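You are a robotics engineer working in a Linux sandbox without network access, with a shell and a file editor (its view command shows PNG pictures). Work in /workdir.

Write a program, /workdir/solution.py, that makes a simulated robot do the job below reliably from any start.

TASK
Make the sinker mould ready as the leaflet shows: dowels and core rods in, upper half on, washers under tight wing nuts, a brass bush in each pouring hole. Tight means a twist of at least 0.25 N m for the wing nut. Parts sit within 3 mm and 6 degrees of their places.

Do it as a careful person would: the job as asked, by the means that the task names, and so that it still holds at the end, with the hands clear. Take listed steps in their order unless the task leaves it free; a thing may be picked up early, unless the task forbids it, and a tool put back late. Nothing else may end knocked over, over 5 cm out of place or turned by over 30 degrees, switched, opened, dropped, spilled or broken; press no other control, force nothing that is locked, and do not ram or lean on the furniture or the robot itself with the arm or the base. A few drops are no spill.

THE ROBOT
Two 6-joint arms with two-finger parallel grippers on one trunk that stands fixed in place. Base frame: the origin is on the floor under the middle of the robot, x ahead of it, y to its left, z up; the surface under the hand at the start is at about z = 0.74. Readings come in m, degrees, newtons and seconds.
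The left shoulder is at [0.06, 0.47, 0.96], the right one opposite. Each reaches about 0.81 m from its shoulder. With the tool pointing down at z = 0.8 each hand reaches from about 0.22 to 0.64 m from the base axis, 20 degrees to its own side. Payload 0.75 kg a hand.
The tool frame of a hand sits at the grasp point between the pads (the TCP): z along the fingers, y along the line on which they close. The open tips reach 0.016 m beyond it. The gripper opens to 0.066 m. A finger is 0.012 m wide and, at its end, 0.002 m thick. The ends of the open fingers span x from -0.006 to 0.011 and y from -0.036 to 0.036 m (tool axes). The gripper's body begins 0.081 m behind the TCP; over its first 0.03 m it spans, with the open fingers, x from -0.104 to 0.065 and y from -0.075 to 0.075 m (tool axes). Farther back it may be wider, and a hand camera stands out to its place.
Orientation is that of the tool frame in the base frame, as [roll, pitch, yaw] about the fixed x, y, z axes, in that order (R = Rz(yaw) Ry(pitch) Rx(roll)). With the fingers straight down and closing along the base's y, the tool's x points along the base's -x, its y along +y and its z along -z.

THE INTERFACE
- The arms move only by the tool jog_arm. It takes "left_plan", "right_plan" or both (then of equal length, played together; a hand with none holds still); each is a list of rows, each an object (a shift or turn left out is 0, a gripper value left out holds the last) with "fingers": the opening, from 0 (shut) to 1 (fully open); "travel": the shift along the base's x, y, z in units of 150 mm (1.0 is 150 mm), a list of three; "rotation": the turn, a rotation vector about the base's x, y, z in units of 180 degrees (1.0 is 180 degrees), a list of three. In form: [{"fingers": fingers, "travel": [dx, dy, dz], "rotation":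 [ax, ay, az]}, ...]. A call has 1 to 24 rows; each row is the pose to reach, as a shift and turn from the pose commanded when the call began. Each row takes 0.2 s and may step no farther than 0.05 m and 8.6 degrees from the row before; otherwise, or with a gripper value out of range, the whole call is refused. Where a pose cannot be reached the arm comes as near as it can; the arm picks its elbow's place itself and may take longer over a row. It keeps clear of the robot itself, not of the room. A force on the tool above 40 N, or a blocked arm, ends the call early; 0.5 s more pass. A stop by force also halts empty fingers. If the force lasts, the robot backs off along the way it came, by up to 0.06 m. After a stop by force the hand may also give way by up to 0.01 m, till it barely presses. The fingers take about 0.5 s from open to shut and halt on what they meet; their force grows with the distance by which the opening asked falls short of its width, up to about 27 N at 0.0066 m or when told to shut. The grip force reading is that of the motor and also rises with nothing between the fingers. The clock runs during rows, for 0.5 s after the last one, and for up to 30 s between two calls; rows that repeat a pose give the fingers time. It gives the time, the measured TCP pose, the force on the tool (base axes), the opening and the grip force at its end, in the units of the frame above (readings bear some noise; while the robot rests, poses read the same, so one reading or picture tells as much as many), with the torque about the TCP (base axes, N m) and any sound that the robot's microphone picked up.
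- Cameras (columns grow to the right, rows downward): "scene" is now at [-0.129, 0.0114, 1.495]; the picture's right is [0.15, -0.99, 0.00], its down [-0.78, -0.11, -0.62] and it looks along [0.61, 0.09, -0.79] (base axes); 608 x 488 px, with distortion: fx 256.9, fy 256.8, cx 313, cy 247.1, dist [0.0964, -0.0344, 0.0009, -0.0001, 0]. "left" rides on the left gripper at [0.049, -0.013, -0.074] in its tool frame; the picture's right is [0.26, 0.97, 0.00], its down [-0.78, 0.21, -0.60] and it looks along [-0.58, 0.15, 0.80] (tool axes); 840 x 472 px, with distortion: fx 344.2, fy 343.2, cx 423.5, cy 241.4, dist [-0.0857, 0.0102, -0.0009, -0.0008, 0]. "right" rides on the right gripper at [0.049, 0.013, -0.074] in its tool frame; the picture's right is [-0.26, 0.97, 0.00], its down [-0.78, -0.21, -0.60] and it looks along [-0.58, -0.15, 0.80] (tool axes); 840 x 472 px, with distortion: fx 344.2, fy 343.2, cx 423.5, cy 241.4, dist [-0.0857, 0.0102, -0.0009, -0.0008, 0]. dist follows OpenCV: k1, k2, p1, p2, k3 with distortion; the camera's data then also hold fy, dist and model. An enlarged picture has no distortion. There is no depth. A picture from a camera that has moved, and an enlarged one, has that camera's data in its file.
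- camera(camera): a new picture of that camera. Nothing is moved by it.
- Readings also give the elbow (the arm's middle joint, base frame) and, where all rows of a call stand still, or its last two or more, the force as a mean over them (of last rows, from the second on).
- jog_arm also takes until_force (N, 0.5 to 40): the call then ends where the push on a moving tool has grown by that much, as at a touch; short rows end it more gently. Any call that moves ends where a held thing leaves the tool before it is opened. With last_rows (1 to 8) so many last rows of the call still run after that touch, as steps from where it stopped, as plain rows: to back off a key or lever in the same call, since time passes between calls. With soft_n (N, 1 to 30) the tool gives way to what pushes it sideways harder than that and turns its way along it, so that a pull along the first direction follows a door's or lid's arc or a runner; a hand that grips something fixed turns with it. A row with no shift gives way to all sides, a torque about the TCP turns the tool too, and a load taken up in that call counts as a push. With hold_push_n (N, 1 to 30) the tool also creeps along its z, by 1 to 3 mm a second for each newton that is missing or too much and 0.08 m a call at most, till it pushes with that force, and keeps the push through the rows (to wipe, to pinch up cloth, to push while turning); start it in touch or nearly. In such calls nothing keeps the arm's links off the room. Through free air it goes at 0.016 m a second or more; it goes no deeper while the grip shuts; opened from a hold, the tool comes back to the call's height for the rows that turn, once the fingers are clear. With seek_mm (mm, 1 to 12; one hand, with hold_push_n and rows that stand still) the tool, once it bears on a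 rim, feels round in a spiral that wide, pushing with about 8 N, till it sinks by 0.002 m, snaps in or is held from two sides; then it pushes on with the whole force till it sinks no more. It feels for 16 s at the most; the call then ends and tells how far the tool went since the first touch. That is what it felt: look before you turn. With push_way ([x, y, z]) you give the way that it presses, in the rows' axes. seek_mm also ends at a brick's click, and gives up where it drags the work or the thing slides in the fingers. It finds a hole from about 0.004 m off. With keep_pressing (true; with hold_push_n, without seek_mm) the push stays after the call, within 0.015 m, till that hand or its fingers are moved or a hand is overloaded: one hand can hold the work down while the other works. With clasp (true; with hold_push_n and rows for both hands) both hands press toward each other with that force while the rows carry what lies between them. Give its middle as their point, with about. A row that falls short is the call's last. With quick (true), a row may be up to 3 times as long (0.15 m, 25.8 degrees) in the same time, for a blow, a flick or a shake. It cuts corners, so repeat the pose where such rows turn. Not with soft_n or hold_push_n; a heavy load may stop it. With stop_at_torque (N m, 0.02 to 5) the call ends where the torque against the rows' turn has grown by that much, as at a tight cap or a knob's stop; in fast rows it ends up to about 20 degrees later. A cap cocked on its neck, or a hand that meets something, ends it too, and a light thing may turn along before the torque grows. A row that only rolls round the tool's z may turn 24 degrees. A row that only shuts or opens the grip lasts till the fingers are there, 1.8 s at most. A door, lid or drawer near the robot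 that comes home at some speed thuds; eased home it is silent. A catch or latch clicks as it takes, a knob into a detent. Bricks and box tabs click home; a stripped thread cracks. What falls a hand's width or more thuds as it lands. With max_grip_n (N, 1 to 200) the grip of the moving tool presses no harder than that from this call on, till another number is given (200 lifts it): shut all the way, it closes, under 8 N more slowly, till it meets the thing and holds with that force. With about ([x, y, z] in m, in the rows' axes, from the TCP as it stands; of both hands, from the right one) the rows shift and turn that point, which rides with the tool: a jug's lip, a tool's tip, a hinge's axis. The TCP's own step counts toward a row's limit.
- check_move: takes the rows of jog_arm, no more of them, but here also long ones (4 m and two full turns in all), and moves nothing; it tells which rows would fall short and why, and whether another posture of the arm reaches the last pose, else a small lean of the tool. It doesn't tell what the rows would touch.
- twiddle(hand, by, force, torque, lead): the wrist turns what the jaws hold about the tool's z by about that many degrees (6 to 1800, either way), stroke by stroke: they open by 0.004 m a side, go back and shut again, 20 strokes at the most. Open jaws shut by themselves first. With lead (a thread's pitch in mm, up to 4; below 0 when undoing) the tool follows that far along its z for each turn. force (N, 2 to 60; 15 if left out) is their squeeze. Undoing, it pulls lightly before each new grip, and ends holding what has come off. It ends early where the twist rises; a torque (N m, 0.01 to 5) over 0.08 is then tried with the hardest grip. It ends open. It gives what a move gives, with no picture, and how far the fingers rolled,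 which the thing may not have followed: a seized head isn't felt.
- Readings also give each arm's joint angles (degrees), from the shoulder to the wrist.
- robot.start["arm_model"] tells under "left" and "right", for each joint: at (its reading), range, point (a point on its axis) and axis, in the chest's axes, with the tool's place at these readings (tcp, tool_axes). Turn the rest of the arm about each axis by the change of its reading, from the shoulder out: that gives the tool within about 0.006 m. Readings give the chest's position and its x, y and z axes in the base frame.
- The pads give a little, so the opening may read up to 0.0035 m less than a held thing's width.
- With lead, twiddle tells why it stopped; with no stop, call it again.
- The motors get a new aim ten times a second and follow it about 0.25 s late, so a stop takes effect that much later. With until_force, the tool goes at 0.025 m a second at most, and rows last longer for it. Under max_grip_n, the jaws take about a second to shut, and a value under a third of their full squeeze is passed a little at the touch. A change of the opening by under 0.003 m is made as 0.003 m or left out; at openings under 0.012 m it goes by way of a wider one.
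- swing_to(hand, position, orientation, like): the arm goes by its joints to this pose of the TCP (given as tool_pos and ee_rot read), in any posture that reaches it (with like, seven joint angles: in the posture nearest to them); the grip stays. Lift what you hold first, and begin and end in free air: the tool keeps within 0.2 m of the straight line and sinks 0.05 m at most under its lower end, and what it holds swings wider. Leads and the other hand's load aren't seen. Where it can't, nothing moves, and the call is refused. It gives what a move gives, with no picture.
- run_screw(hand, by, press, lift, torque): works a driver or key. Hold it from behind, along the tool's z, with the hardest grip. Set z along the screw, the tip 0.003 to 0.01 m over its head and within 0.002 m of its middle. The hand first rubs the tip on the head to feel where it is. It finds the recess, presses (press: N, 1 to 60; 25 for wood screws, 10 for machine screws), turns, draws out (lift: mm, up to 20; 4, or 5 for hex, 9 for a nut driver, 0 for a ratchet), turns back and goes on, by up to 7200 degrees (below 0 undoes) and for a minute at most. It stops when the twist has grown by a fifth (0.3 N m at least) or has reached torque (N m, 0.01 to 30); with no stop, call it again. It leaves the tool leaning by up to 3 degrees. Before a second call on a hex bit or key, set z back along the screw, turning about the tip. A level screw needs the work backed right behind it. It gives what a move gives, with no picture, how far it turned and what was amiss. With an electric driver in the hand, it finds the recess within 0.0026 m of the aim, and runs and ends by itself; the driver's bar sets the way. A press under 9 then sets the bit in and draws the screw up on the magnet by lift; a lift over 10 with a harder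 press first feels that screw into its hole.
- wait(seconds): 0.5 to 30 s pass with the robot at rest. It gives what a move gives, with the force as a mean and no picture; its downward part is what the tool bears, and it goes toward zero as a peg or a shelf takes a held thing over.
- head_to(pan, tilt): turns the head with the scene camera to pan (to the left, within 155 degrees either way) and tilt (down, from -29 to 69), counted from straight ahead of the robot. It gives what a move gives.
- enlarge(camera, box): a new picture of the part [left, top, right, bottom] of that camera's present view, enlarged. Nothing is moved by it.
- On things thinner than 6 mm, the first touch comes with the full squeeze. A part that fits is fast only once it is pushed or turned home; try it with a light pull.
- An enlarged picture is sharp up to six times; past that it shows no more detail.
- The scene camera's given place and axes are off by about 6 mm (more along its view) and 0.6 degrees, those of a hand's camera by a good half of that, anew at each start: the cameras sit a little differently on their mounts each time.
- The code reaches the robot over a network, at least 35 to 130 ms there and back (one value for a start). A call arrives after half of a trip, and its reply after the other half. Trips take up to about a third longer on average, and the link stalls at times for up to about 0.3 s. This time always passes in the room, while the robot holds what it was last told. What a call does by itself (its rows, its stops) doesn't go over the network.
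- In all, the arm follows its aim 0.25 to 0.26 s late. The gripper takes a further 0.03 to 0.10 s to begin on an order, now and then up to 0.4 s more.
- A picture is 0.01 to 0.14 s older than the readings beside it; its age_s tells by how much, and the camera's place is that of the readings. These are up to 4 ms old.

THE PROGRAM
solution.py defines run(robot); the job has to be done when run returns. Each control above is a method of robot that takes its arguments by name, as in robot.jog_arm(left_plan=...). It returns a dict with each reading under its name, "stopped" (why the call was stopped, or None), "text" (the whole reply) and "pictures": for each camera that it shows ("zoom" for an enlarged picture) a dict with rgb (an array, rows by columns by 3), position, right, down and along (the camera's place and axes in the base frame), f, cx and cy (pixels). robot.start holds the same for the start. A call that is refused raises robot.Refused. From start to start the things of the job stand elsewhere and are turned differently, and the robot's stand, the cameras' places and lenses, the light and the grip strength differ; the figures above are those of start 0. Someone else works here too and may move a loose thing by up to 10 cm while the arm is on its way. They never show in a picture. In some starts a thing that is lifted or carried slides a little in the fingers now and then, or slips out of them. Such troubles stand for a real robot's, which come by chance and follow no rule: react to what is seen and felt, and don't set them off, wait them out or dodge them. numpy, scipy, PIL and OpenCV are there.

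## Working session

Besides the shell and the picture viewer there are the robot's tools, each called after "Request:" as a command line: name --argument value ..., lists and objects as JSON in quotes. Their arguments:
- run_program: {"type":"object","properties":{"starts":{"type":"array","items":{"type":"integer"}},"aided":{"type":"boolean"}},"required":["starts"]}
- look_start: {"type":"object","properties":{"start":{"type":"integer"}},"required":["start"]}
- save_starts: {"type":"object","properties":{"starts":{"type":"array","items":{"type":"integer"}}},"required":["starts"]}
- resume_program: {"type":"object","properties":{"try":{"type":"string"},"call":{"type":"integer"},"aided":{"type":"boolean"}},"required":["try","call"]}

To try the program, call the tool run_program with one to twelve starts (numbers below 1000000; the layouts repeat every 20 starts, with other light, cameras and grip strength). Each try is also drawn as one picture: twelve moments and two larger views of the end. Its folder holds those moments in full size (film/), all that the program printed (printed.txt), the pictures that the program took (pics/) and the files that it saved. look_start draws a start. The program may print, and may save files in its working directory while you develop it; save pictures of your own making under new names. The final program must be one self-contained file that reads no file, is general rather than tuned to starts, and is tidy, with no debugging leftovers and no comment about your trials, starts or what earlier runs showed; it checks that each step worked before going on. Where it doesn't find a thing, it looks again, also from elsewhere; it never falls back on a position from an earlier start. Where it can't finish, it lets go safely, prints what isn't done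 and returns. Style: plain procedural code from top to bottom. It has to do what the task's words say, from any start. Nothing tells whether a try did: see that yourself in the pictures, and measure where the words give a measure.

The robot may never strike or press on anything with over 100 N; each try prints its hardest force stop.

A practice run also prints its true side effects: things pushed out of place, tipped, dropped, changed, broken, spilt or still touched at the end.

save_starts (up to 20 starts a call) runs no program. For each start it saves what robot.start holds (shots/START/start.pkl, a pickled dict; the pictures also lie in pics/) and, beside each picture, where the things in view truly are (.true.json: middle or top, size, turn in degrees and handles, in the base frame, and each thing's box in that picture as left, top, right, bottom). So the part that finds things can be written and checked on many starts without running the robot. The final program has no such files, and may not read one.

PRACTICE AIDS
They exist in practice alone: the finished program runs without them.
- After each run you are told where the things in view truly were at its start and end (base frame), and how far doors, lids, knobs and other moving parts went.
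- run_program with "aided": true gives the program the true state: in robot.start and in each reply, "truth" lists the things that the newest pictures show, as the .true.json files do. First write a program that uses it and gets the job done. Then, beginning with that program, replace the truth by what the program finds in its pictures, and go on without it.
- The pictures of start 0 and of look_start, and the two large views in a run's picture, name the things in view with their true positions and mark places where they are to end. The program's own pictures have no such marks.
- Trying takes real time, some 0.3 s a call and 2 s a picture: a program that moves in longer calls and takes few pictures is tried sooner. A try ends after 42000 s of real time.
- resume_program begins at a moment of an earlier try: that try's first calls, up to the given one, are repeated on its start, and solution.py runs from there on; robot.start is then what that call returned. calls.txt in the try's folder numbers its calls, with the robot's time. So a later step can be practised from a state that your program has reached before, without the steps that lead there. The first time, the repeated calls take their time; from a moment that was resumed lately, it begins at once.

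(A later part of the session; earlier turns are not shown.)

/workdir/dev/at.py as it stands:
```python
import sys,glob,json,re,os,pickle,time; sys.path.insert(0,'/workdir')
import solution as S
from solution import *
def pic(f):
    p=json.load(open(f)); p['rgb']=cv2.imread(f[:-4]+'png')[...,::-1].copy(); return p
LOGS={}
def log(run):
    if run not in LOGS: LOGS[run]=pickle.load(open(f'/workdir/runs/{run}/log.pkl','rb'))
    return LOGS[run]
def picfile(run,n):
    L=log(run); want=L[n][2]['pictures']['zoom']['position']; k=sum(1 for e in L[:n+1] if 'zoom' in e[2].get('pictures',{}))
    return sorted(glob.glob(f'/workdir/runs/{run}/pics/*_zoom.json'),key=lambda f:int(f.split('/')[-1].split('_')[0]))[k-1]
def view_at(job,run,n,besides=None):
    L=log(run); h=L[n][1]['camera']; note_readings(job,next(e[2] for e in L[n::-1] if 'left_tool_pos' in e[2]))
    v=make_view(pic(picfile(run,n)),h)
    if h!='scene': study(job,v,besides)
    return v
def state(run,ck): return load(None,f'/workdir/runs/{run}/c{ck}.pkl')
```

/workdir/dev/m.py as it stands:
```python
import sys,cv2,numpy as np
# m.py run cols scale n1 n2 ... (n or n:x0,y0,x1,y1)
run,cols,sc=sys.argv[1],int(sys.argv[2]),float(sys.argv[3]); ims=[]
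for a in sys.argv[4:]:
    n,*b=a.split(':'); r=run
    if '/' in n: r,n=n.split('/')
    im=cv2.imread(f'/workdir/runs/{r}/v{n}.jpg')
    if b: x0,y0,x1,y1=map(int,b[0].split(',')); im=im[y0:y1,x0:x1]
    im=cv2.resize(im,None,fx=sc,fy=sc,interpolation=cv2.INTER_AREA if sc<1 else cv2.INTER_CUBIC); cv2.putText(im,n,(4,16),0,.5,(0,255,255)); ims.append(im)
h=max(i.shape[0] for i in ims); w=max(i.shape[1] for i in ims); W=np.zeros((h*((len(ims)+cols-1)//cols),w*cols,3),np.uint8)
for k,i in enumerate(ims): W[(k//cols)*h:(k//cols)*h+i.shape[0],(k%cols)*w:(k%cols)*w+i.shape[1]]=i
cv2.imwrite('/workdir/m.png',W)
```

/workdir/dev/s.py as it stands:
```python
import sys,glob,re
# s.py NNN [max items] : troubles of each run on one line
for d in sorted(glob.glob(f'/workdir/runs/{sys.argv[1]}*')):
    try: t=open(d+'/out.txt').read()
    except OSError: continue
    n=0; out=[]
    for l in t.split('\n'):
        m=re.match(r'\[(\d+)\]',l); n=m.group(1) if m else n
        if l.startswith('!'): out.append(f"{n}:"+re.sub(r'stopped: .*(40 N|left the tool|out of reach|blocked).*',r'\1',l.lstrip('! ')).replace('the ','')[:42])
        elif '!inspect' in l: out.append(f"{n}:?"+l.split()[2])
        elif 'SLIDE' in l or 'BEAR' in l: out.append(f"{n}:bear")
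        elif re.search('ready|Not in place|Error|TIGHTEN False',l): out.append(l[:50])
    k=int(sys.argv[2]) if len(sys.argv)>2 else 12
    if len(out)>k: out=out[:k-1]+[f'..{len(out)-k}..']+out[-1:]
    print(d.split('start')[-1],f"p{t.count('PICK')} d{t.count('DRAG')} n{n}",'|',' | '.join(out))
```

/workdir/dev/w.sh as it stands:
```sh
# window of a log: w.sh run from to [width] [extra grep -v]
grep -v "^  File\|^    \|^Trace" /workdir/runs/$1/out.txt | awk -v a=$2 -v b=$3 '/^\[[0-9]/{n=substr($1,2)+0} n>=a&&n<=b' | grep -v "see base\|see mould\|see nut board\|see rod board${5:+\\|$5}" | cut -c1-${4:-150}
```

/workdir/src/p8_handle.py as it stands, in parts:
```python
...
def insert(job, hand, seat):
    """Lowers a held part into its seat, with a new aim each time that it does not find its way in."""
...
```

Request:
run_program --starts '[162,169,170,160,163,167,171,174,175,178,179,177]' --aided true

```text
start 162: the program ran to its end; ended at 1515 s after 1079 calls; force stops 0; side effects: none; picture: runs/043_start162/film.png
truly, at the start (base frame, m): sinker mould base middle [0.462, 0.138, 0.77], turned 39.0 degrees; core rod middle [0.521, 0.541, 0.758], turned 91.0 degrees; brass sprue bush middle [0.435, 0.595, 0.751], turned -56.0 degrees; core rod middle [0.448, 0.463, 0.758], turned -90.0 degrees; brass sprue bush middle [0.521, 0.498, 0.763], turned -88.0 degrees; core rod middle [0.448, 0.417, 0.758], turned -90.0 degrees; brass sprue bush middle [0.559, 0.418, 0.765], turned -90.0 degrees; core rod middle [0.449, 0.371, 0.758], turned -90.0 degrees; brass sprue bush middle [0.527, 0.332, 0.763], turned 7.0 degrees; core rod middle [0.449, 0.325, 0.758], turned -90.0 degrees; brass sprue bush middle [0.6, 0.542, 0.763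], turned -67.0 degrees; upper mould half middle [0.555, -0.175, 0.76], turned -90.0 degrees; steel dowel middle [0.368, -0.205, 0.755], turned -1.0 degrees; thick washer middle [0.425, -0.085, 0.761], turned -90.0 degrees; steel dowel middle [0.492, -0.115, 0.767], turned 84.0 degrees; thick washer middle [0.425, -0.145, 0.761], turned -90.0 degrees
truly, at the end (base frame, m): sinker mould base middle [0.354, 0.097, 0.77], turned 93.0 degrees; core rod middle [0.353, 0.029, 0.772], turned 93.0 degrees; brass sprue bush middle [0.336, 0.096, 0.791], turned 72.0 degrees; core rod middle [0.348, 0.131, 0.772], turned 93.0 degrees; brass sprue bush middle [0.332, 0.164, 0.791], turned -95.0 degrees; core rod middle [0.345, 0.165, 0.772], turned 93.0 degrees; brass sprue bush middle [0.334, 0.131, 0.791], turned -123.0 degrees; core rod middle [0.349, 0.097, 0.772], turned 93.0 degrees; brass sprue bush middle [0.339, 0.028, 0.791], turned -31.0 degrees; core rod middle [0.351, 0.063, 0.772], turned 93.0 degrees; brass sprue bush middle [0.337, 0.063, 0.791], turned -143.0 degrees; upper mould half middle [0.336, 0.097, 0.78], turned 93.0 degrees; steel dowel middle [0.326, 0.006, 0.772], turned 101.0 degrees; thick washer middle [0.342, -0.01, 0.79], turned 6.0 degrees; steel dowel middle [0.316, 0.184, 0.772], turned 48.0 degrees; thick washer middle [0.329, 0.202, 0.79], turned -151.0 degrees

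start 169: the program ran to its end; ended at 1367 s after 996 calls; force stops 0; side effects: none; picture: runs/043_start169/film.png
truly, at the start (base frame, m): sinker mould base middle [0.431, 0.075, 0.77], turned 160.0 degrees; core rod middle [0.356, 0.469, 0.758], turned 117.0 degrees; brass sprue bush middle [0.426, 0.414, 0.768], turned 100.0 degrees; core rod middle [0.437, 0.28, 0.758], turned 91.0 degrees; brass sprue bush middle [0.472, 0.432, 0.763], turned -48.0 degrees; core rod middle [0.393, 0.363, 0.758], turned -88.0 degrees; brass sprue bush middle [0.504, 0.368, 0.765], turned -88.0 degrees; core rod middle [0.395, 0.317, 0.758], turned -88.0 degrees; brass sprue bush middle [0.532, 0.471, 0.763], turned 78.0 degrees; core rod middle [0.449, 0.51, 0.746], turned 3.0 degrees; brass sprue bush middle [0.359, 0.271, 0.763], turned 6.0 degrees; upper mould half middle [0.505, -0.225, 0.76], turned -90.0 degrees; steel dowel middle [0.343, -0.327, 0.767], turned -174.0 degrees; thick washer middle [0.375, -0.135, 0.761], turned -90.0 degrees; steel dowel middle [0.41, -0.291, 0.767], turned 27.0 degrees; thick washer middle [0.375, -0.195, 0.761], turned -90.0 degrees
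truly, at the end (base frame, m): sinker mould base middle [0.384, 0.038, 0.77], turned -138.0 degrees; core rod middle [0.362, 0.011, 0.772], turned -138.0 degrees; brass sprue bush middle [0.447, 0.07, 0.791], turned -49.0 degrees; core rod middle [0.439, 0.079, 0.772], turned -138.0 degrees; brass sprue bush middle [0.345, -0.021, 0.791], turned -75.0 degrees; core rod middle [0.387, 0.035, 0.772], turned -139.0 degrees; brass sprue bush middle [0.422, 0.047, 0.791], turned -125.0 degrees; core rod middle [0.414, 0.056, 0.772], turned -139.0 degrees; brass sprue bush middle [0.371, 0.002, 0.791], turned 18.0 degrees; core rod middle [0.337, -0.012, 0.772], turned -49.0 degrees; brass sprue bush middle [0.397, 0.024, 0.791], turned 108.0 degrees; upper mould half middle [0.396, 0.024, 0.78], turned -138.0 degrees; steel dowel middle [0.473, 0.072, 0.772], turned 125.0 degrees; steel dowel middle [0.34, -0.046, 0.772], turned 18.0 degrees; thick washer middle [0.318, -0.047, 0.79], turned -80.0 degrees; wing nut middle [0.317, -0.047, 0.803], turned 157.0 degrees

start 170: the program ran to its end; ended at 1474 s after 1003 calls; force stops 0; side effects: none; picture: runs/043_start170/film.png
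truly, at the start (base frame, m): sinker mould base middle [0.442, -0.041, 0.77], turned 161.0 degrees; core rod middle [0.478, 0.313, 0.758], turned -72.0 degrees; brass sprue bush middle [0.563, 0.426, 0.751], turned 180.0 degrees; core rod middle [0.597, 0.357, 0.758], turned 176.0 degrees; brass sprue bush middle [0.474, 0.426, 0.751], turned -180.0 degrees; core rod middle [0.444, 0.265, 0.758], turned -90.0 degrees; brass sprue bush middle [0.555, 0.265, 0.765], turned -90.0 degrees; core rod middle [0.444, 0.219, 0.758], turned -90.0 degrees; brass sprue bush middle [0.555, 0.219, 0.765], turned -90.0 degrees; core rod middle [0.415, 0.146, 0.758], turned -155.0 degrees; brass sprue bush middle [0.555, 0.173, 0.765], turned -90.0 degrees; upper mould half middle [0.56, -0.314, 0.76], turned -91.0 degrees; steel dowel middle [0.508, -0.339, 0.767], turned -138.0 degrees; thick washer middle [0.433, -0.22, 0.761], turned -91.0 degrees; steel dowel middle [0.393, -0.378, 0.767], turned -150.0 degrees; thick washer middle [0.431, -0.28, 0.761], turned -91.0 degrees
truly, at the end (base frame, m): sinker mould base middle [0.345, -0.011, 0.77], turned 87.0 degrees; core rod middle [0.338, -0.044, 0.772], turned 87.0 degrees; brass sprue bush middle [0.325, -0.077, 0.791], turned -2.0 degrees; core rod middle [0.337, -0.078, 0.772], turned 86.0 degrees; brass sprue bush middle [0.328, -0.009, 0.791], turned 110.0 degrees; core rod middle [0.343, 0.058, 0.772], turned 87.0 degrees; brass sprue bush middle [0.329, 0.025, 0.791], turned -135.0 degrees; core rod middle [0.342, 0.024, 0.772], turned 88.0 degrees; brass sprue bush middle [0.331, 0.059, 0.791], turned -123.0 degrees; core rod middle [0.341, -0.01, 0.772], turned 87.0 degrees; brass sprue bush middle [0.326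, -0.043, 0.791], turned -134.0 degrees; upper mould half middle [0.328, -0.009, 0.78], turned 87.0 degrees; steel dowel middle [0.308, -0.098, 0.772], turned -30.0 degrees; thick washer middle [0.321, -0.116, 0.79], turned -76.0 degrees; steel dowel middle [0.317, 0.08, 0.772], turned 56.0 degrees; thick washer middle [0.333, 0.096, 0.79], turned -136.0 degrees

start 160: the program ran to its end; ended at 1434 s after 1038 calls; force stops 0; side effects: none; picture: runs/043_start160/film.png
truly, at the start (base frame, m): sinker mould base middle [0.445, 0.026, 0.77], turned 43.0 degrees; core rod middle [0.491, 0.478, 0.746], turned 18.0 degrees; brass sprue bush middle [0.304, 0.347, 0.751], turned -91.0 degrees; core rod middle [0.394, 0.361, 0.758], turned -90.0 degrees; brass sprue bush middle [0.355, 0.472, 0.751], turned -179.0 degrees; core rod middle [0.394, 0.315, 0.758], turned -90.0 degrees; brass sprue bush middle [0.505, 0.315, 0.765], turned -90.0 degrees; core rod middle [0.394, 0.269, 0.758], turned -90.0 degrees; brass sprue bush middle [0.382, 0.416, 0.763], turned -97.0 degrees; core rod middle [0.394, 0.223, 0.758], turned -90.0 degrees; brass sprue bush middle [0.318, 0.294, 0.751], turned -61.0 degrees; upper mould half middle [0.505, -0.275, 0.76], turned -90.0 degrees; steel dowel middle [0.32, -0.318, 0.755], turned 95.0 degrees; thick washer middle [0.375, -0.185, 0.761], turned -90.0 degrees; steel dowel middle [0.455, -0.308, 0.767], turned 59.0 degrees; thick washer middle [0.375, -0.245, 0.761], turned -90.0 degrees
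truly, at the end (base frame, m): sinker mould base middle [0.298, 0.041, 0.77], turned 94.0 degrees; core rod middle [0.297, -0.027, 0.772], turned 4.0 degrees; brass sprue bush middle [0.284, -0.027, 0.791], turned 125.0 degrees; core rod middle [0.295, 0.007, 0.772], turned 93.0 degrees; brass sprue bush middle [0.275, 0.109, 0.791], turned -17.0 degrees; core rod middle [0.293, 0.041, 0.772], turned 93.0 degrees; brass sprue bush middle [0.277, 0.075, 0.791], turned -128.0 degrees; core rod middle [0.288, 0.109, 0.772], turned 93.0 degrees; brass sprue bush middle [0.282, 0.007, 0.791], turned -152.0 degrees; core rod middle [0.29, 0.075, 0.772], turned 93.0 degrees; brass sprue bush middle [0.28, 0.04, 0.791], turned -97.0 degrees; upper mould half middle [0.28, 0.041, 0.78], turned 94.0 degrees; steel dowel middle [0.259, 0.128, 0.772], turned -131.0 degrees; thick washer middle [0.287, -0.066, 0.79], turned -64.0 degrees; thick washer middle [0.273, 0.146, 0.79], turned 149.0 degrees; wing nut middle [0.273, 0.146, 0.803], turned -93.0 degrees

start 163: the program ran to its end; ended at 1523 s after 1118 calls; force stops 4, the hardest at 40 N; side effects: none; picture: runs/043_start163/film.png
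truly, at the start (base frame, m): sinker mould base middle [0.529, 0.058, 0.77], turned -90.0 degrees; core rod middle [0.509, 0.48, 0.758], turned -16.0 degrees; brass sprue bush middle [0.424, 0.432, 0.751], turned -97.0 degrees; core rod middle [0.5, 0.406, 0.758], turned -92.0 degrees; brass sprue bush middle [0.409, 0.394, 0.751], turned 88.0 degrees; core rod middle [0.498, 0.36, 0.758], turned -92.0 degrees; brass sprue bush middle [0.609, 0.356, 0.765], turned -92.0 degrees; core rod middle [0.497, 0.314, 0.758], turned -92.0 degrees; brass sprue bush middle [0.608, 0.31, 0.765], turned -92.0 degrees; core rod middle [0.43, 0.51, 0.758], turned 36.0 degrees; brass sprue bush middle [0.557, 0.519, 0.751], turned -177.0 degrees; upper mould half middle [0.605, -0.225, 0.76], turned -90.0 degrees; steel dowel middle [0.666, -0.29, 0.745], turned 90.0 degrees; thick washer middle [0.475, -0.135, 0.761], turned -90.0 degrees; steel dowel middle [0.692, -0.269, 0.755], turned -62.0 degrees; thick washer middle [0.475, -0.195, 0.761], turned -90.0 degrees
truly, at the end (base frame, m): sinker mould base middle [0.397, 0.048, 0.77], turned -90.0 degrees; core rod middle [0.402, 0.015, 0.772], turned -90.0 degrees; brass sprue bush middle [0.416, 0.083, 0.791], turned -146.0 degrees; core rod middle [0.401, 0.082, 0.772], turned -90.0 degrees; brass sprue bush middle [0.415, 0.015, 0.791], turned -82.0 degrees; core rod middle [0.402, 0.117, 0.772], turned -90.0 degrees; brass sprue bush middle [0.415, 0.049, 0.791], turned -131.0 degrees; core rod middle [0.4, 0.048, 0.772], turned -90.0 degrees; brass sprue bush middle [0.416, 0.117, 0.791], turned -172.0 degrees; core rod middle [0.402, -0.019, 0.772], turned -90.0 degrees; brass sprue bush middle [0.415, -0.019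, 0.791], turned 30.0 degrees; upper mould half middle [0.415, 0.049, 0.78], turned -91.0 degrees; thick washer middle [0.416, 0.154, 0.79], turned -73.0 degrees; steel dowel middle [0.429, -0.041, 0.772], turned -10.0 degrees; thick washer middle [0.414, -0.057, 0.79], turned -64.0 degrees; wing nut middle [0.414, -0.058, 0.803], turned -167.0 degrees

start 167: the program ran to its end; ended at 1397 s after 999 calls; force stops 0; side effects: none; picture: runs/043_start167/film.png
truly, at the start (base frame, m): sinker mould base middle [0.508, 0.013, 0.77], turned 12.0 degrees; core rod middle [0.444, 0.457, 0.758], turned -90.0 degrees; brass sprue bush middle [0.461, 0.415, 0.763], turned -159.0 degrees; core rod middle [0.36, 0.388, 0.746], turned 18.0 degrees; brass sprue bush middle [0.598, 0.459, 0.763], turned -165.0 degrees; core rod middle [0.444, 0.365, 0.758], turned -90.0 degrees; brass sprue bush middle [0.555, 0.365, 0.765], turned -90.0 degrees; core rod middle [0.444, 0.319, 0.758], turned -90.0 degrees; brass sprue bush middle [0.555, 0.319, 0.765], turned -90.0 degrees; core rod middle [0.389, 0.196, 0.751], turned -179.0 degrees; brass sprue bush middle [0.555, 0.273, 0.765], turned -90.0 degrees; upper mould half middle [0.555, -0.225, 0.76], turned -90.0 degrees; steel dowel middle [0.358, -0.307, 0.755], turned 67.0 degrees; thick washer middle [0.425, -0.135, 0.761], turned -90.0 degrees; steel dowel middle [0.445, -0.241, 0.767], turned 33.0 degrees; thick washer middle [0.425, -0.195, 0.761], turned -90.0 degrees
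truly, at the end (base frame, m): sinker mould base middle [0.412, 0.023, 0.77], turned 42.0 degrees; core rod middle [0.409, 0.027, 0.772], turned 42.0 degrees; brass sprue bush middle [0.35, -0.008, 0.791], turned -86.0 degrees; core rod middle [0.383, 0.004, 0.772], turned 42.0 degrees; brass sprue bush middle [0.426, 0.06, 0.791], turned 147.0 degrees; core rod middle [0.359, -0.02, 0.772], turned 43.0 degrees; brass sprue bush middle [0.451, 0.082, 0.791], turned -57.0 degrees; core rod middle [0.434, 0.049, 0.772], turned 42.0 degrees; brass sprue bush middle [0.4, 0.037, 0.791], turned -49.0 degrees; core rod middle [0.459, 0.072, 0.772], turned 42.0 degrees; brass sprue bush middle [0.375, 0.015, 0.791], turned -128.0 degrees; upper mould half middle [0.4, 0.037, 0.78], turned 42.0 degrees; steel dowel middle [0.324, -0.012, 0.772], turned 100.0 degrees; thick washer middle [0.321, -0.034, 0.79], turned -69.0 degrees; wing nut middle [0.479, 0.107, 0.803], turned 85.0 degrees; wing nut middle [0.321, -0.035, 0.803], turned 41.0 degrees

start 171: the program ran to its end; ended at 1396 s after 864 calls; force stops 0; side effects: none; picture: runs/043_start171/film.png
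truly, at the start (base frame, m): sinker mould base middle [0.527, -0.035, 0.77], turned -88.0 degrees; core rod middle [0.408, 0.397, 0.758], turned -46.0 degrees; brass sprue bush middle [0.591, 0.378, 0.763], turned 5.0 degrees; core rod middle [0.445, 0.327, 0.758], turned -93.0 degrees; brass sprue bush middle [0.522, 0.438, 0.751], turned -14.0 degrees; core rod middle [0.444, 0.265, 0.758], turned -90.0 degrees; brass sprue bush middle [0.555, 0.265, 0.765], turned -90.0 degrees; core rod middle [0.444, 0.219, 0.758], turned -90.0 degrees; brass sprue bush middle [0.517, 0.209, 0.763], turned 95.0 degrees; core rod middle [0.353, 0.125, 0.751], turned 122.0 degrees; brass sprue bush middle [0.562, 0.126, 0.754], turned 158.0 degrees; upper mould half middle [0.555, -0.325, 0.76], turned -90.0 degrees; steel dowel middle [0.437, -0.358, 0.767], turned -168.0 degrees; thick washer middle [0.425, -0.235, 0.761], turned -90.0 degrees; steel dowel middle [0.497, -0.272, 0.767], turned -49.0 degrees; thick washer middle [0.425, -0.295, 0.761], turned -90.0 degrees
truly, at the end (base frame, m): sinker mould base middle [0.34, -0.01, 0.77], turned -94.0 degrees; core rod middle [0.34, -0.078, 0.772], turned -94.0 degrees; brass sprue bush middle [0.591, 0.378, 0.763], turned 5.0 degrees; core rod middle [0.349, 0.058, 0.772], turned -94.0 degrees; brass sprue bush middle [0.522, 0.438, 0.751], turned -14.0 degrees; core rod middle [0.345, -0.01, 0.772], turned -94.0 degrees; brass sprue bush middle [0.555, 0.265, 0.765], turned -90.0 degrees; core rod middle [0.347, 0.024, 0.772], turned -94.0 degrees; brass sprue bush middle [0.517, 0.209, 0.763], turned 95.0 degrees; core rod middle [0.342, -0.044, 0.772], turned -94.0 degrees; brass sprue bush middle [0.562, 0.126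, 0.754], turned 158.0 degrees; upper mould half middle [0.358, -0.012, 0.78], turned -94.0 degrees; thick washer middle [0.349, -0.117, 0.79], turned -66.0 degrees; steel dowel middle [0.366, -0.101, 0.772], turned -22.0 degrees; thick washer middle [0.366, 0.095, 0.791], turned 145.0 degrees; wing nut middle [0.37, -0.373, 0.75], turned -64.0 degrees

start 174: the program ran to its end; ended at 1438 s after 963 calls; force stops 0; side effects: none; picture: runs/043_start174/film.png
truly, at the start (base frame, m): sinker mould base middle [0.463, -0.018, 0.77], turned 86.0 degrees; core rod middle [0.413, 0.368, 0.758], turned -139.0 degrees; brass sprue bush middle [0.517, 0.323, 0.763], turned 58.0 degrees; core rod middle [0.523, 0.43, 0.751], turned -7.0 degrees; brass sprue bush middle [0.368, 0.128, 0.751], turned 143.0 degrees; core rod middle [0.444, 0.265, 0.758], turned -90.0 degrees; brass sprue bush middle [0.555, 0.265, 0.765], turned -90.0 degrees; core rod middle [0.444, 0.219, 0.758], turned -90.0 degrees; brass sprue bush middle [0.555, 0.219, 0.765], turned -90.0 degrees; core rod middle [0.444, 0.173, 0.758], turned -90.0 degrees; brass sprue bush middle [0.593, 0.42, 0.751], turned 0.0 degrees; upper mould half middle [0.555, -0.325, 0.76], turned -90.0 degrees; steel dowel middle [0.496, -0.314, 0.767], turned -9.0 degrees; thick washer middle [0.425, -0.235, 0.761], turned -90.0 degrees; steel dowel middle [0.474, -0.417, 0.767], turned 94.0 degrees; thick washer middle [0.425, -0.295, 0.761], turned -90.0 degrees
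truly, at the end (base frame, m): sinker mould base middle [0.403, -0.011, 0.77], turned 57.0 degrees; core rod middle [0.38, -0.037, 0.772], turned 57.0 degrees; brass sprue bush middle [0.368, -0.029, 0.791], turned 24.0 degrees; core rod middle [0.361, -0.065, 0.772], turned 57.0 degrees; brass sprue bush middle [0.387, -0.001, 0.791], turned -70.0 degrees; core rod middle [0.437, 0.048, 0.772], turned 57.0 degrees; brass sprue bush middle [0.406, 0.028, 0.791], turned -127.0 degrees; core rod middle [0.418, 0.02, 0.772], turned 57.0 degrees; brass sprue bush middle [0.425, 0.056, 0.791], turned 177.0 degrees; core rod middle [0.4, -0.009, 0.772], turned 57.0 degrees; brass sprue bush middle [0.35, -0.058, 0.791], turned -143.0 degrees; upper mould half middle [0.387, -0.001, 0.78], turned 57.0 degrees; steel dowel middle [0.424, 0.081, 0.772], turned 74.0 degrees; thick washer middle [0.446, 0.087, 0.79], turned -169.0 degrees; steel dowel middle [0.326, -0.067, 0.772], turned -166.0 degrees; thick washer middle [0.329, -0.089, 0.79], turned -55.0 degrees

start 175: the program ran to its end; ended at 1341 s after 953 calls; force stops 0; side effects: none; picture: runs/043_start175/film.png
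truly, at the start (base frame, m): sinker mould base middle [0.398, 0.07, 0.77], turned 95.0 degrees; core rod middle [0.366, 0.441, 0.758], turned -163.0 degrees; brass sprue bush middle [0.462, 0.439, 0.763], turned 139.0 degrees; core rod middle [0.477, 0.533, 0.751], turned -5.0 degrees; brass sprue bush middle [0.573, 0.482, 0.751], turned 88.0 degrees; core rod middle [0.389, 0.37, 0.758], turned -91.0 degrees; brass sprue bush middle [0.499, 0.369, 0.765], turned -91.0 degrees; core rod middle [0.388, 0.324, 0.758], turned -91.0 degrees; brass sprue bush middle [0.412, 0.416, 0.763], turned -3.0 degrees; core rod middle [0.388, 0.278, 0.758], turned -91.0 degrees; brass sprue bush middle [0.411, 0.453, 0.763], turned -179.0 degrees; upper mould half middle [0.501, -0.226, 0.76], turned -87.0 degrees; steel dowel middle [0.347, -0.311, 0.767], turned -63.0 degrees; thick washer middle [0.367, -0.142, 0.761], turned -87.0 degrees; steel dowel middle [0.444, -0.19, 0.767], turned 66.0 degrees; thick washer middle [0.37, -0.202, 0.761], turned -87.0 degrees
truly, at the end (base frame, m): sinker mould base middle [0.313, 0.045, 0.77], turned 97.0 degrees; core rod middle [0.317, -0.023, 0.772], turned 97.0 degrees; brass sprue bush middle [0.291, 0.077, 0.791], turned 87.0 degrees; core rod middle [0.3, 0.112, 0.772], turned 97.0 degrees; brass sprue bush middle [0.303, -0.024, 0.791], turned 78.0 degrees; core rod middle [0.308, 0.044, 0.772], turned 97.0 degrees; brass sprue bush middle [0.295, 0.043, 0.791], turned -141.0 degrees; core rod middle [0.304, 0.078, 0.772], turned 97.0 degrees; brass sprue bush middle [0.299, 0.009, 0.791], turned -16.0 degrees; core rod middle [0.313, 0.011, 0.772], turned 97.0 degrees; brass sprue bush middle [0.286, 0.111, 0.791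], turned 120.0 degrees; upper mould half middle [0.295, 0.043, 0.78], turned 97.0 degrees; thick washer middle [0.282, 0.149, 0.79], turned -140.0 degrees; steel dowel middle [0.291, -0.047, 0.772], turned 176.0 degrees; thick washer middle [0.308, -0.063, 0.79], turned -116.0 degrees; wing nut middle [0.281, 0.148, 0.803], turned -134.0 degrees

start 178: the program ran to its end; ended at 1377 s after 1021 calls; force stops 0; side effects: none; picture: runs/043_start178/film.png
truly, at the start (base frame, m): sinker mould base middle [0.439, -0.023, 0.77], turned -143.0 degrees; core rod middle [0.482, 0.113, 0.746], turned 105.0 degrees; brass sprue bush middle [0.37, 0.341, 0.763], turned 1.0 degrees; core rod middle [0.466, 0.416, 0.758], turned -24.0 degrees; brass sprue bush middle [0.42, 0.177, 0.763], turned -152.0 degrees; core rod middle [0.394, 0.265, 0.758], turned -90.0 degrees; brass sprue bush middle [0.505, 0.265, 0.765], turned -90.0 degrees; core rod middle [0.394, 0.219, 0.758], turned -90.0 degrees; brass sprue bush middle [0.372, 0.388, 0.763], turned 175.0 degrees; core rod middle [0.315, 0.208, 0.746], turned 175.0 degrees; brass sprue bush middle [0.472, 0.182, 0.763], turned -68.0 degrees; upper mould half middle [0.307, -0.422, 0.755], turned -83.0 degrees; steel dowel middle [0.493, -0.352, 0.767], turned -12.0 degrees; thick washer middle [0.375, -0.235, 0.761], turned -90.0 degrees; steel dowel middle [0.463, -0.352, 0.767], turned 167.0 degrees; thick washer middle [0.375, -0.295, 0.761], turned -90.0 degrees
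truly, at the end (base frame, m): sinker mould base middle [0.306, -0.005, 0.77], turned -101.0 degrees; core rod middle [0.299, -0.073, 0.772], turned -100.0 degrees; brass sprue bush middle [0.312, -0.076, 0.791], turned 118.0 degrees; core rod middle [0.312, -0.006, 0.772], turned -101.0 degrees; brass sprue bush middle [0.325, -0.009, 0.791], turned 168.0 degrees; core rod middle [0.323, 0.061, 0.772], turned -101.0 degrees; brass sprue bush middle [0.331, 0.025, 0.791], turned -122.0 degrees; core rod middle [0.316, 0.028, 0.772], turned -101.0 degrees; brass sprue bush middle [0.318, -0.042, 0.791], turned -86.0 degrees; core rod middle [0.304, -0.039, 0.772], turned -101.0 degrees; brass sprue bush middle [0.337, 0.058, 0.791], turned -129.0 degrees; upper mould half middle [0.324, -0.009, 0.78], turned -101.0 degrees; steel dowel middle [0.322, -0.099, 0.772], turned 28.0 degrees; thick washer middle [0.304, -0.113, 0.79], turned -71.0 degrees; steel dowel middle [0.355, 0.076, 0.772], turned 67.0 degrees; thick washer middle [0.343, 0.095, 0.79], turned -169.0 degrees

start 179: the program ran to its end; ended at 1565 s after 1090 calls; force stops 0; side effects: none; picture: runs/043_start179/film.png
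truly, at the start (base frame, m): sinker mould base middle [0.44, -0.011, 0.77], turned 164.0 degrees; core rod middle [0.425, 0.384, 0.758], turned -46.0 degrees; brass sprue bush middle [0.316, 0.296, 0.751], turned 35.0 degrees; core rod middle [0.356, 0.352, 0.758], turned -175.0 degrees; brass sprue bush middle [0.573, 0.369, 0.751], turned -90.0 degrees; core rod middle [0.394, 0.265, 0.758], turned -90.0 degrees; brass sprue bush middle [0.505, 0.265, 0.765], turned -90.0 degrees; core rod middle [0.394, 0.219, 0.758], turned -90.0 degrees; brass sprue bush middle [0.475, 0.195, 0.763], turned 43.0 degrees; core rod middle [0.352, 0.168, 0.758], turned -127.0 degrees; brass sprue bush middle [0.509, 0.112, 0.751], turned -173.0 degrees; upper mould half middle [0.53, -0.392, 0.76], turned 91.0 degrees; steel dowel middle [0.395, -0.412, 0.767], turned 112.0 degrees; thick washer middle [0.381, -0.245, 0.761], turned -89.0 degrees; steel dowel middle [0.307, -0.288, 0.755], turned -175.0 degrees; thick washer middle [0.381, -0.305, 0.761], turned -89.0 degrees
truly, at the end (base frame, m): sinker mould base middle [0.32, -0.002, 0.77], turned 77.0 degrees; core rod middle [0.308, -0.034, 0.772], turned 78.0 degrees; brass sprue bush middle [0.318, 0.069, 0.791], turned -29.0 degrees; core rod middle [0.3, -0.067, 0.772], turned 77.0 degrees; brass sprue bush middle [0.288, -0.063, 0.791], turned 112.0 degrees; core rod middle [0.33, 0.066, 0.772], turned 77.0 degrees; brass sprue bush middle [0.31, 0.036, 0.791], turned -144.0 degrees; core rod middle [0.315, 0.0, 0.772], turned 77.0 degrees; brass sprue bush middle [0.303, 0.003, 0.791], turned 11.0 degrees; core rod middle [0.322, 0.033, 0.772], turned 77.0 degrees; brass sprue bush middle [0.296, -0.03,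 0.791], turned 169.0 degrees; upper mould half middle [0.303, 0.003, 0.78], turned 78.0 degrees; steel dowel middle [0.269, -0.081, 0.772], turned -132.0 degrees; thick washer middle [0.28, -0.101, 0.79], turned -71.0 degrees; steel dowel middle [0.308, 0.092, 0.772], turned 29.0 degrees; thick washer middle [0.326, 0.105, 0.79], turned 131.0 degrees

start 177: the program ran to its end; ended at 1421 s after 979 calls; force stops 0; side effects: none; picture: runs/043_start177/film.png
truly, at the start (base frame, m): sinker mould base middle [0.453, -0.012, 0.77], turned 147.0 degrees; core rod middle [0.394, 0.407, 0.758], turned -90.0 degrees; brass sprue bush middle [0.301, 0.381, 0.751], turned -88.0 degrees; core rod middle [0.557, 0.457, 0.746], turned -87.0 degrees; brass sprue bush middle [0.369, 0.444, 0.763], turned 136.0 degrees; core rod middle [0.394, 0.315, 0.758], turned -90.0 degrees; brass sprue bush middle [0.505, 0.315, 0.765], turned -90.0 degrees; core rod middle [0.394, 0.269, 0.758], turned -90.0 degrees; brass sprue bush middle [0.471, 0.43, 0.763], turned 160.0 degrees; core rod middle [0.394, 0.223, 0.758], turned -90.0 degrees; brass sprue bush middle [0.42, 0.364, 0.763], turned -106.0 degrees; upper mould half middle [0.505, -0.275, 0.76], turned -90.0 degrees; steel dowel middle [0.417, -0.368, 0.767], turned 51.0 degrees; thick washer middle [0.375, -0.185, 0.761], turned -90.0 degrees; steel dowel middle [0.434, -0.221, 0.767], turned -83.0 degrees; thick washer middle [0.375, -0.245, 0.761], turned -90.0 degrees
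truly, at the end (base frame, m): sinker mould base middle [0.311, 0.019, 0.77], turned 92.0 degrees; core rod middle [0.303, 0.087, 0.772], turned 92.0 degrees; brass sprue bush middle [0.296, -0.048, 0.791], turned -122.0 degrees; core rod middle [0.309, -0.049, 0.772], turned 92.0 degrees; brass sprue bush middle [0.294, -0.015, 0.791], turned 18.0 degrees; core rod middle [0.305, 0.053, 0.772], turned 92.0 degrees; brass sprue bush middle [0.291, 0.087, 0.791], turned -128.0 degrees; core rod middle [0.308, -0.015, 0.772], turned 91.0 degrees; brass sprue bush middle [0.294, 0.019, 0.791], turned 103.0 degrees; core rod middle [0.308, 0.019, 0.772], turned 92.0 degrees; brass sprue bush middle [0.292, 0.054, 0.791], turned -153.0 degrees; upper mould half middle [0.294, 0.019, 0.78], turned 92.0 degrees; steel dowel middle [0.275, 0.107, 0.772], turned 6.0 degrees; thick washer middle [0.297, -0.088, 0.79], turned -68.0 degrees; steel dowel middle [0.281, -0.071, 0.772], turned -151.0 degrees; thick washer middle [0.29, 0.124, 0.79], turned 150.0 degrees
```

```bash
cd /workdir; python3 dev/s.py 043 12
```

```text
160 p21 d2 n1034 | 677:right arm left tool | The mould is ready.
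162 p23 d4 n1076 | The mould is ready.
163 p22 d4 n1115 | 416:right arm blocked | 420:right arm 40 N | 424:right arm 40 N | The mould is ready.
167 p22 d3 n996 | The mould is ready.
169 p19 d4 n993 | The mould is ready.
170 p20 d5 n1000 | The mould is ready.
171 p17 d3 n864 | 43:?nut#13 | 669:?nut#13 | 673:?nut#13 | 677:?nut#13 | 681:?nut#13 | 687:?nut#13 | 691:?nut#13 | 709:fingers missed nut | 730:nut is not where it was | 751:nut is not where it was | 769:?nut#13 | ..11.. | Not in place: 1 nut, 5 bush
174 p20 d3 n960 | 628:right arm left tool | The mould is ready.
175 p20 d2 n949 | The mould is ready.
177 p21 d3 n976 | The mould is ready.
178 p22 d3 n1018 | 223:dowel does not sit right | The mould is ready.
179 p22 d4 n1087 | 522:right arm left tool | The mould is ready.
```

```bash
cd /workdir; bash dev/w.sh 043_start171 0 50 190 | grep -i "nut\|CALIB"; echo ...; bash dev/w.sh 043_start171 655 870 190 | grep -v "see upper\|see washer"| head -90; python3 - <<'E'
import sys; sys.path.insert(0,'dev')
from at import *
L=log('043_start171')
seen=set()
for i,e in enumerate(L):
    for t in e[2].get('truth',[]) if isinstance(e[2],dict) else []:
        if 'wing' in t['name']:
            k=(tuple(t['centre']),t['tilt'])
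            if k not in seen and (t['centre'][2]<0.78): seen.add(k); print(i,t['centre'],t['tilt'],t.get('turn'))
E
```

```text
[39] CALIBRATED [('base', 'err[2.5, -4.0, 0.0] tilt 0/0'), ('upper', 'err[0.3, -4.9, 0.0] tilt 0/0')] [ 0.1 -0.3 -0.2 -1.4 -3.5  3.3] [-0.2 -0.   0.2 -1.  -0.7  1.6]
[43] discover right ['nut#13']
[43] !inspect nut#13 False [370.5, -377.7, 747.2] None 
[45] discover right ['nut#13']
[47] discover right ['nut#13']
[47] inspect nut#14 True [460.5, -401.6, 759.8] [-0.3, 0.2, 0.2] tilt 93
[49] discover right ['nut#13']
...
[659] TIGHTEN True [0.3, 0.44, 0.67, 0.57, -0.04, 0.02]
[660]   jaws 58.0 -> 57.8 N 0.1
[662]   on stud 2.5 yaw -72 (-72) tilt 0
[662] SEATED nut#14 [-0.0, -0.2, 2.5] 0.0
[669] discover left ['nut#13']
[669] !inspect nut#13 False [317.1, 90.3, 759.7] None 
[673] discover left ['nut#13']
[673] !inspect nut#13 False [371.8, 85.8, 798.0] None 
[677] discover left ['nut#13']
[677] !inspect nut#13 False [311.8, 25.5, 775.0] None 
[681] discover left [('nut#13', [279.3, -264.8, 748.0])]
[681] !inspect nut#13 False [366.6, 21.0, 798.0] [-87.3, -285.8, -50.0] tilt 83
[687] discover right ['nut#13']
[687] !inspect nut#13 False [279.3, -264.8, 748.0] None 
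[691] discover right ['nut#13']
[691] !inspect nut#13 False [306.2, -44.4, 775.0] None 
[695] inspect nut#13 True [361.0, -48.8, 798.0] [-21.7, 24.8, 0.3] tilt 4
[695] PICK nut#13 [339.3, -24.0, 798.3] up [0.01, -0.07, 1.0] left grip 0 cost 2.7/2.2
[699]   see nut  0.49 w190 [-0.2, -0.2, 0.4, 2.3, 1.1, 0.9] tilt 6
[701]   see nut  0.50 w175 [0.2, 0.1, -0.0, -1.7, 0.6, -0.8] tilt 4
[702]   jaws 25.3 -> 26.0 N 0.1
[708]   jaws 0.0 -> 0.0 N 26.2
[709]   jaws 25.3 -> 25.0 N 0.1
!! the fingers missed the nut
[709] CLEAR
[724] discover scene ['nut#13']
[724] SURVEY doubts [] rss 327
[726] inspect nut#13 True [339.4, -24.0, 798.0] [-5.0, 3.2, -0.2] tilt 11
[726] PICK nut#13 [334.4, -20.8, 797.8] up [-0.17, 0.08, 0.98] left grip 0 cost 5.5/5.1
[730]   see nut  NOT SEEN [0.0, 0.0, 0.0, 0.0, 0.0, 0.0] tilt 11
!! the nut is not where it was
[730] CLEAR
[745] SURVEY doubts [] rss 328
[747] inspect nut#13 True [334.4, -20.9, 797.8] [-0.7, -6.3, 0.0] tilt 9
[747] PICK nut#13 [333.7, -27.2, 797.8] up [0.14, 0.06, 0.99] left grip 0 cost 0.7/0.2
[751]   see nut  NOT SEEN [0.0, 0.0, 0.0, 0.0, 0.0, 0.0] tilt 9
!! the nut is not where it was
[751] CLEAR
[765] SURVEY doubts [] rss 338
[769] discover right ['nut#13']
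[769] !inspect nut#13 False [333.7, -27.2, 797.8] None 
[777] discover left ['nut#13']
[777] !inspect nut#13 False [317.2, 90.0, 759.7] None 
[781] discover left ['nut#13']
[781] !inspect nut#13 False [371.9, 85.6, 798.0] None 
[785] discover left ['nut#13']
[785] !inspect nut#13 False [312.0, 25.2, 775.0] None 
[789] discover left ['nut#13']
[789] !inspect nut#13 False [366.8, 20.8, 798.0] None 
[795] discover right [('nut#13', [650.0, 17.4, 748.1])]
[795] !inspect nut#13 False [306.4, -44.6, 775.0] [343.6, 61.9, -26.9] tilt 86
[795] !inspect nut#13 False [650.0, 17.4, 748.1] None 
[799] discover right ['nut#13']
[799] !inspect nut#13 False [361.2, -49.0, 798.0] None 
[803] discover right ['nut#13']
[803] !inspect nut#13 False [301.1, -109.4, 759.7] None 
[807] inspect nut#13 True [355.9, -113.8, 798.0] [-7.6, -5.5, 7.7] tilt 0
[808]   on stud 3.3 yaw -73 (-72) tilt 0
!! the nut is not on its stud
[810] CLEAR
!FORGET
[824] discover scene [('nut#13', [367.7, -376.6, 747.8]), ('bush#15', [523.7, 434.6, 751.3]), ('bush#16', [558.5, 262.9, 763.3]), ('bush#17', [560.7, 122.4, 755.3]), ('bush#18', [516.7, 206.
[824] SURVEY doubts [] rss 396
[845] CALIBRATED [] [ 0.1 -0.1 -0.1 -1.4 -3.7  3.3] [ 0.   0.   0.1 -1.1 -0.7  1.7]
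[847] inspect nut#13 True [368.4, -376.6, 747.7] [3.7, 3.5, 10.3] tilt 14
[850] inspect bush#17 True [562.6, 121.9, 755.3] [0.7, 0.1, -0.6] err[1.3, -4.0, 0.7] tilt 110/110
[852] inspect bush#18 True [518.7, 205.8, 763.2] [-0.1, -0.1, 0.0] err[1.7, -3.3, 0.3] tilt 89/90
[854] inspect bush#16 True [560.6, 262.4, 763.4] [-2.9, -1.2, 3.0] err[2.7, -3.8, 1.3] tilt 1/0
[856] inspect bush#19 True [595.3, 374.2, 763.5] [-0.5, -0.3, 0.5] err[3.8, -4.1, 0.9] tilt 2/0
[858] inspect bush#15 True [526.2, 434.1, 751.4] [-0.5, -0.2, 0.6] err[3.7, -4.1, 0.9] tilt 178/180
[858] PICK nut#13 [372.1, -373.2, 757.9] up [0.22, -0.1, 0.97] right grip 3 cost 12.9/4.5
[861]   see nut  NOT SEEN [0.0, 0.0, 0.0, 0.0, 0.0, 0.0] tilt 14
!! the nut is not where it was
[861] CLEAR
[864] CLEAR
Not in place: 1 nut, 5 bush
```

```bash
cd /workdir; python3 dev/m.py 043_start171 2 0.9 43 847 861 695; ls runs/043_start171/ | grep -v "^v\|^c[0-9]"; grep -o "wing nut[^;]*" runs/043_start171/*.txt | head
```

```text
calls.txt
film
film.png
log.pkl
out.txt
pics
printed.txt
scene169.jpg
scene726.jpg
scene747.jpg
scene76.jpg
scene807.jpg
scene858.jpg
solution.py
```

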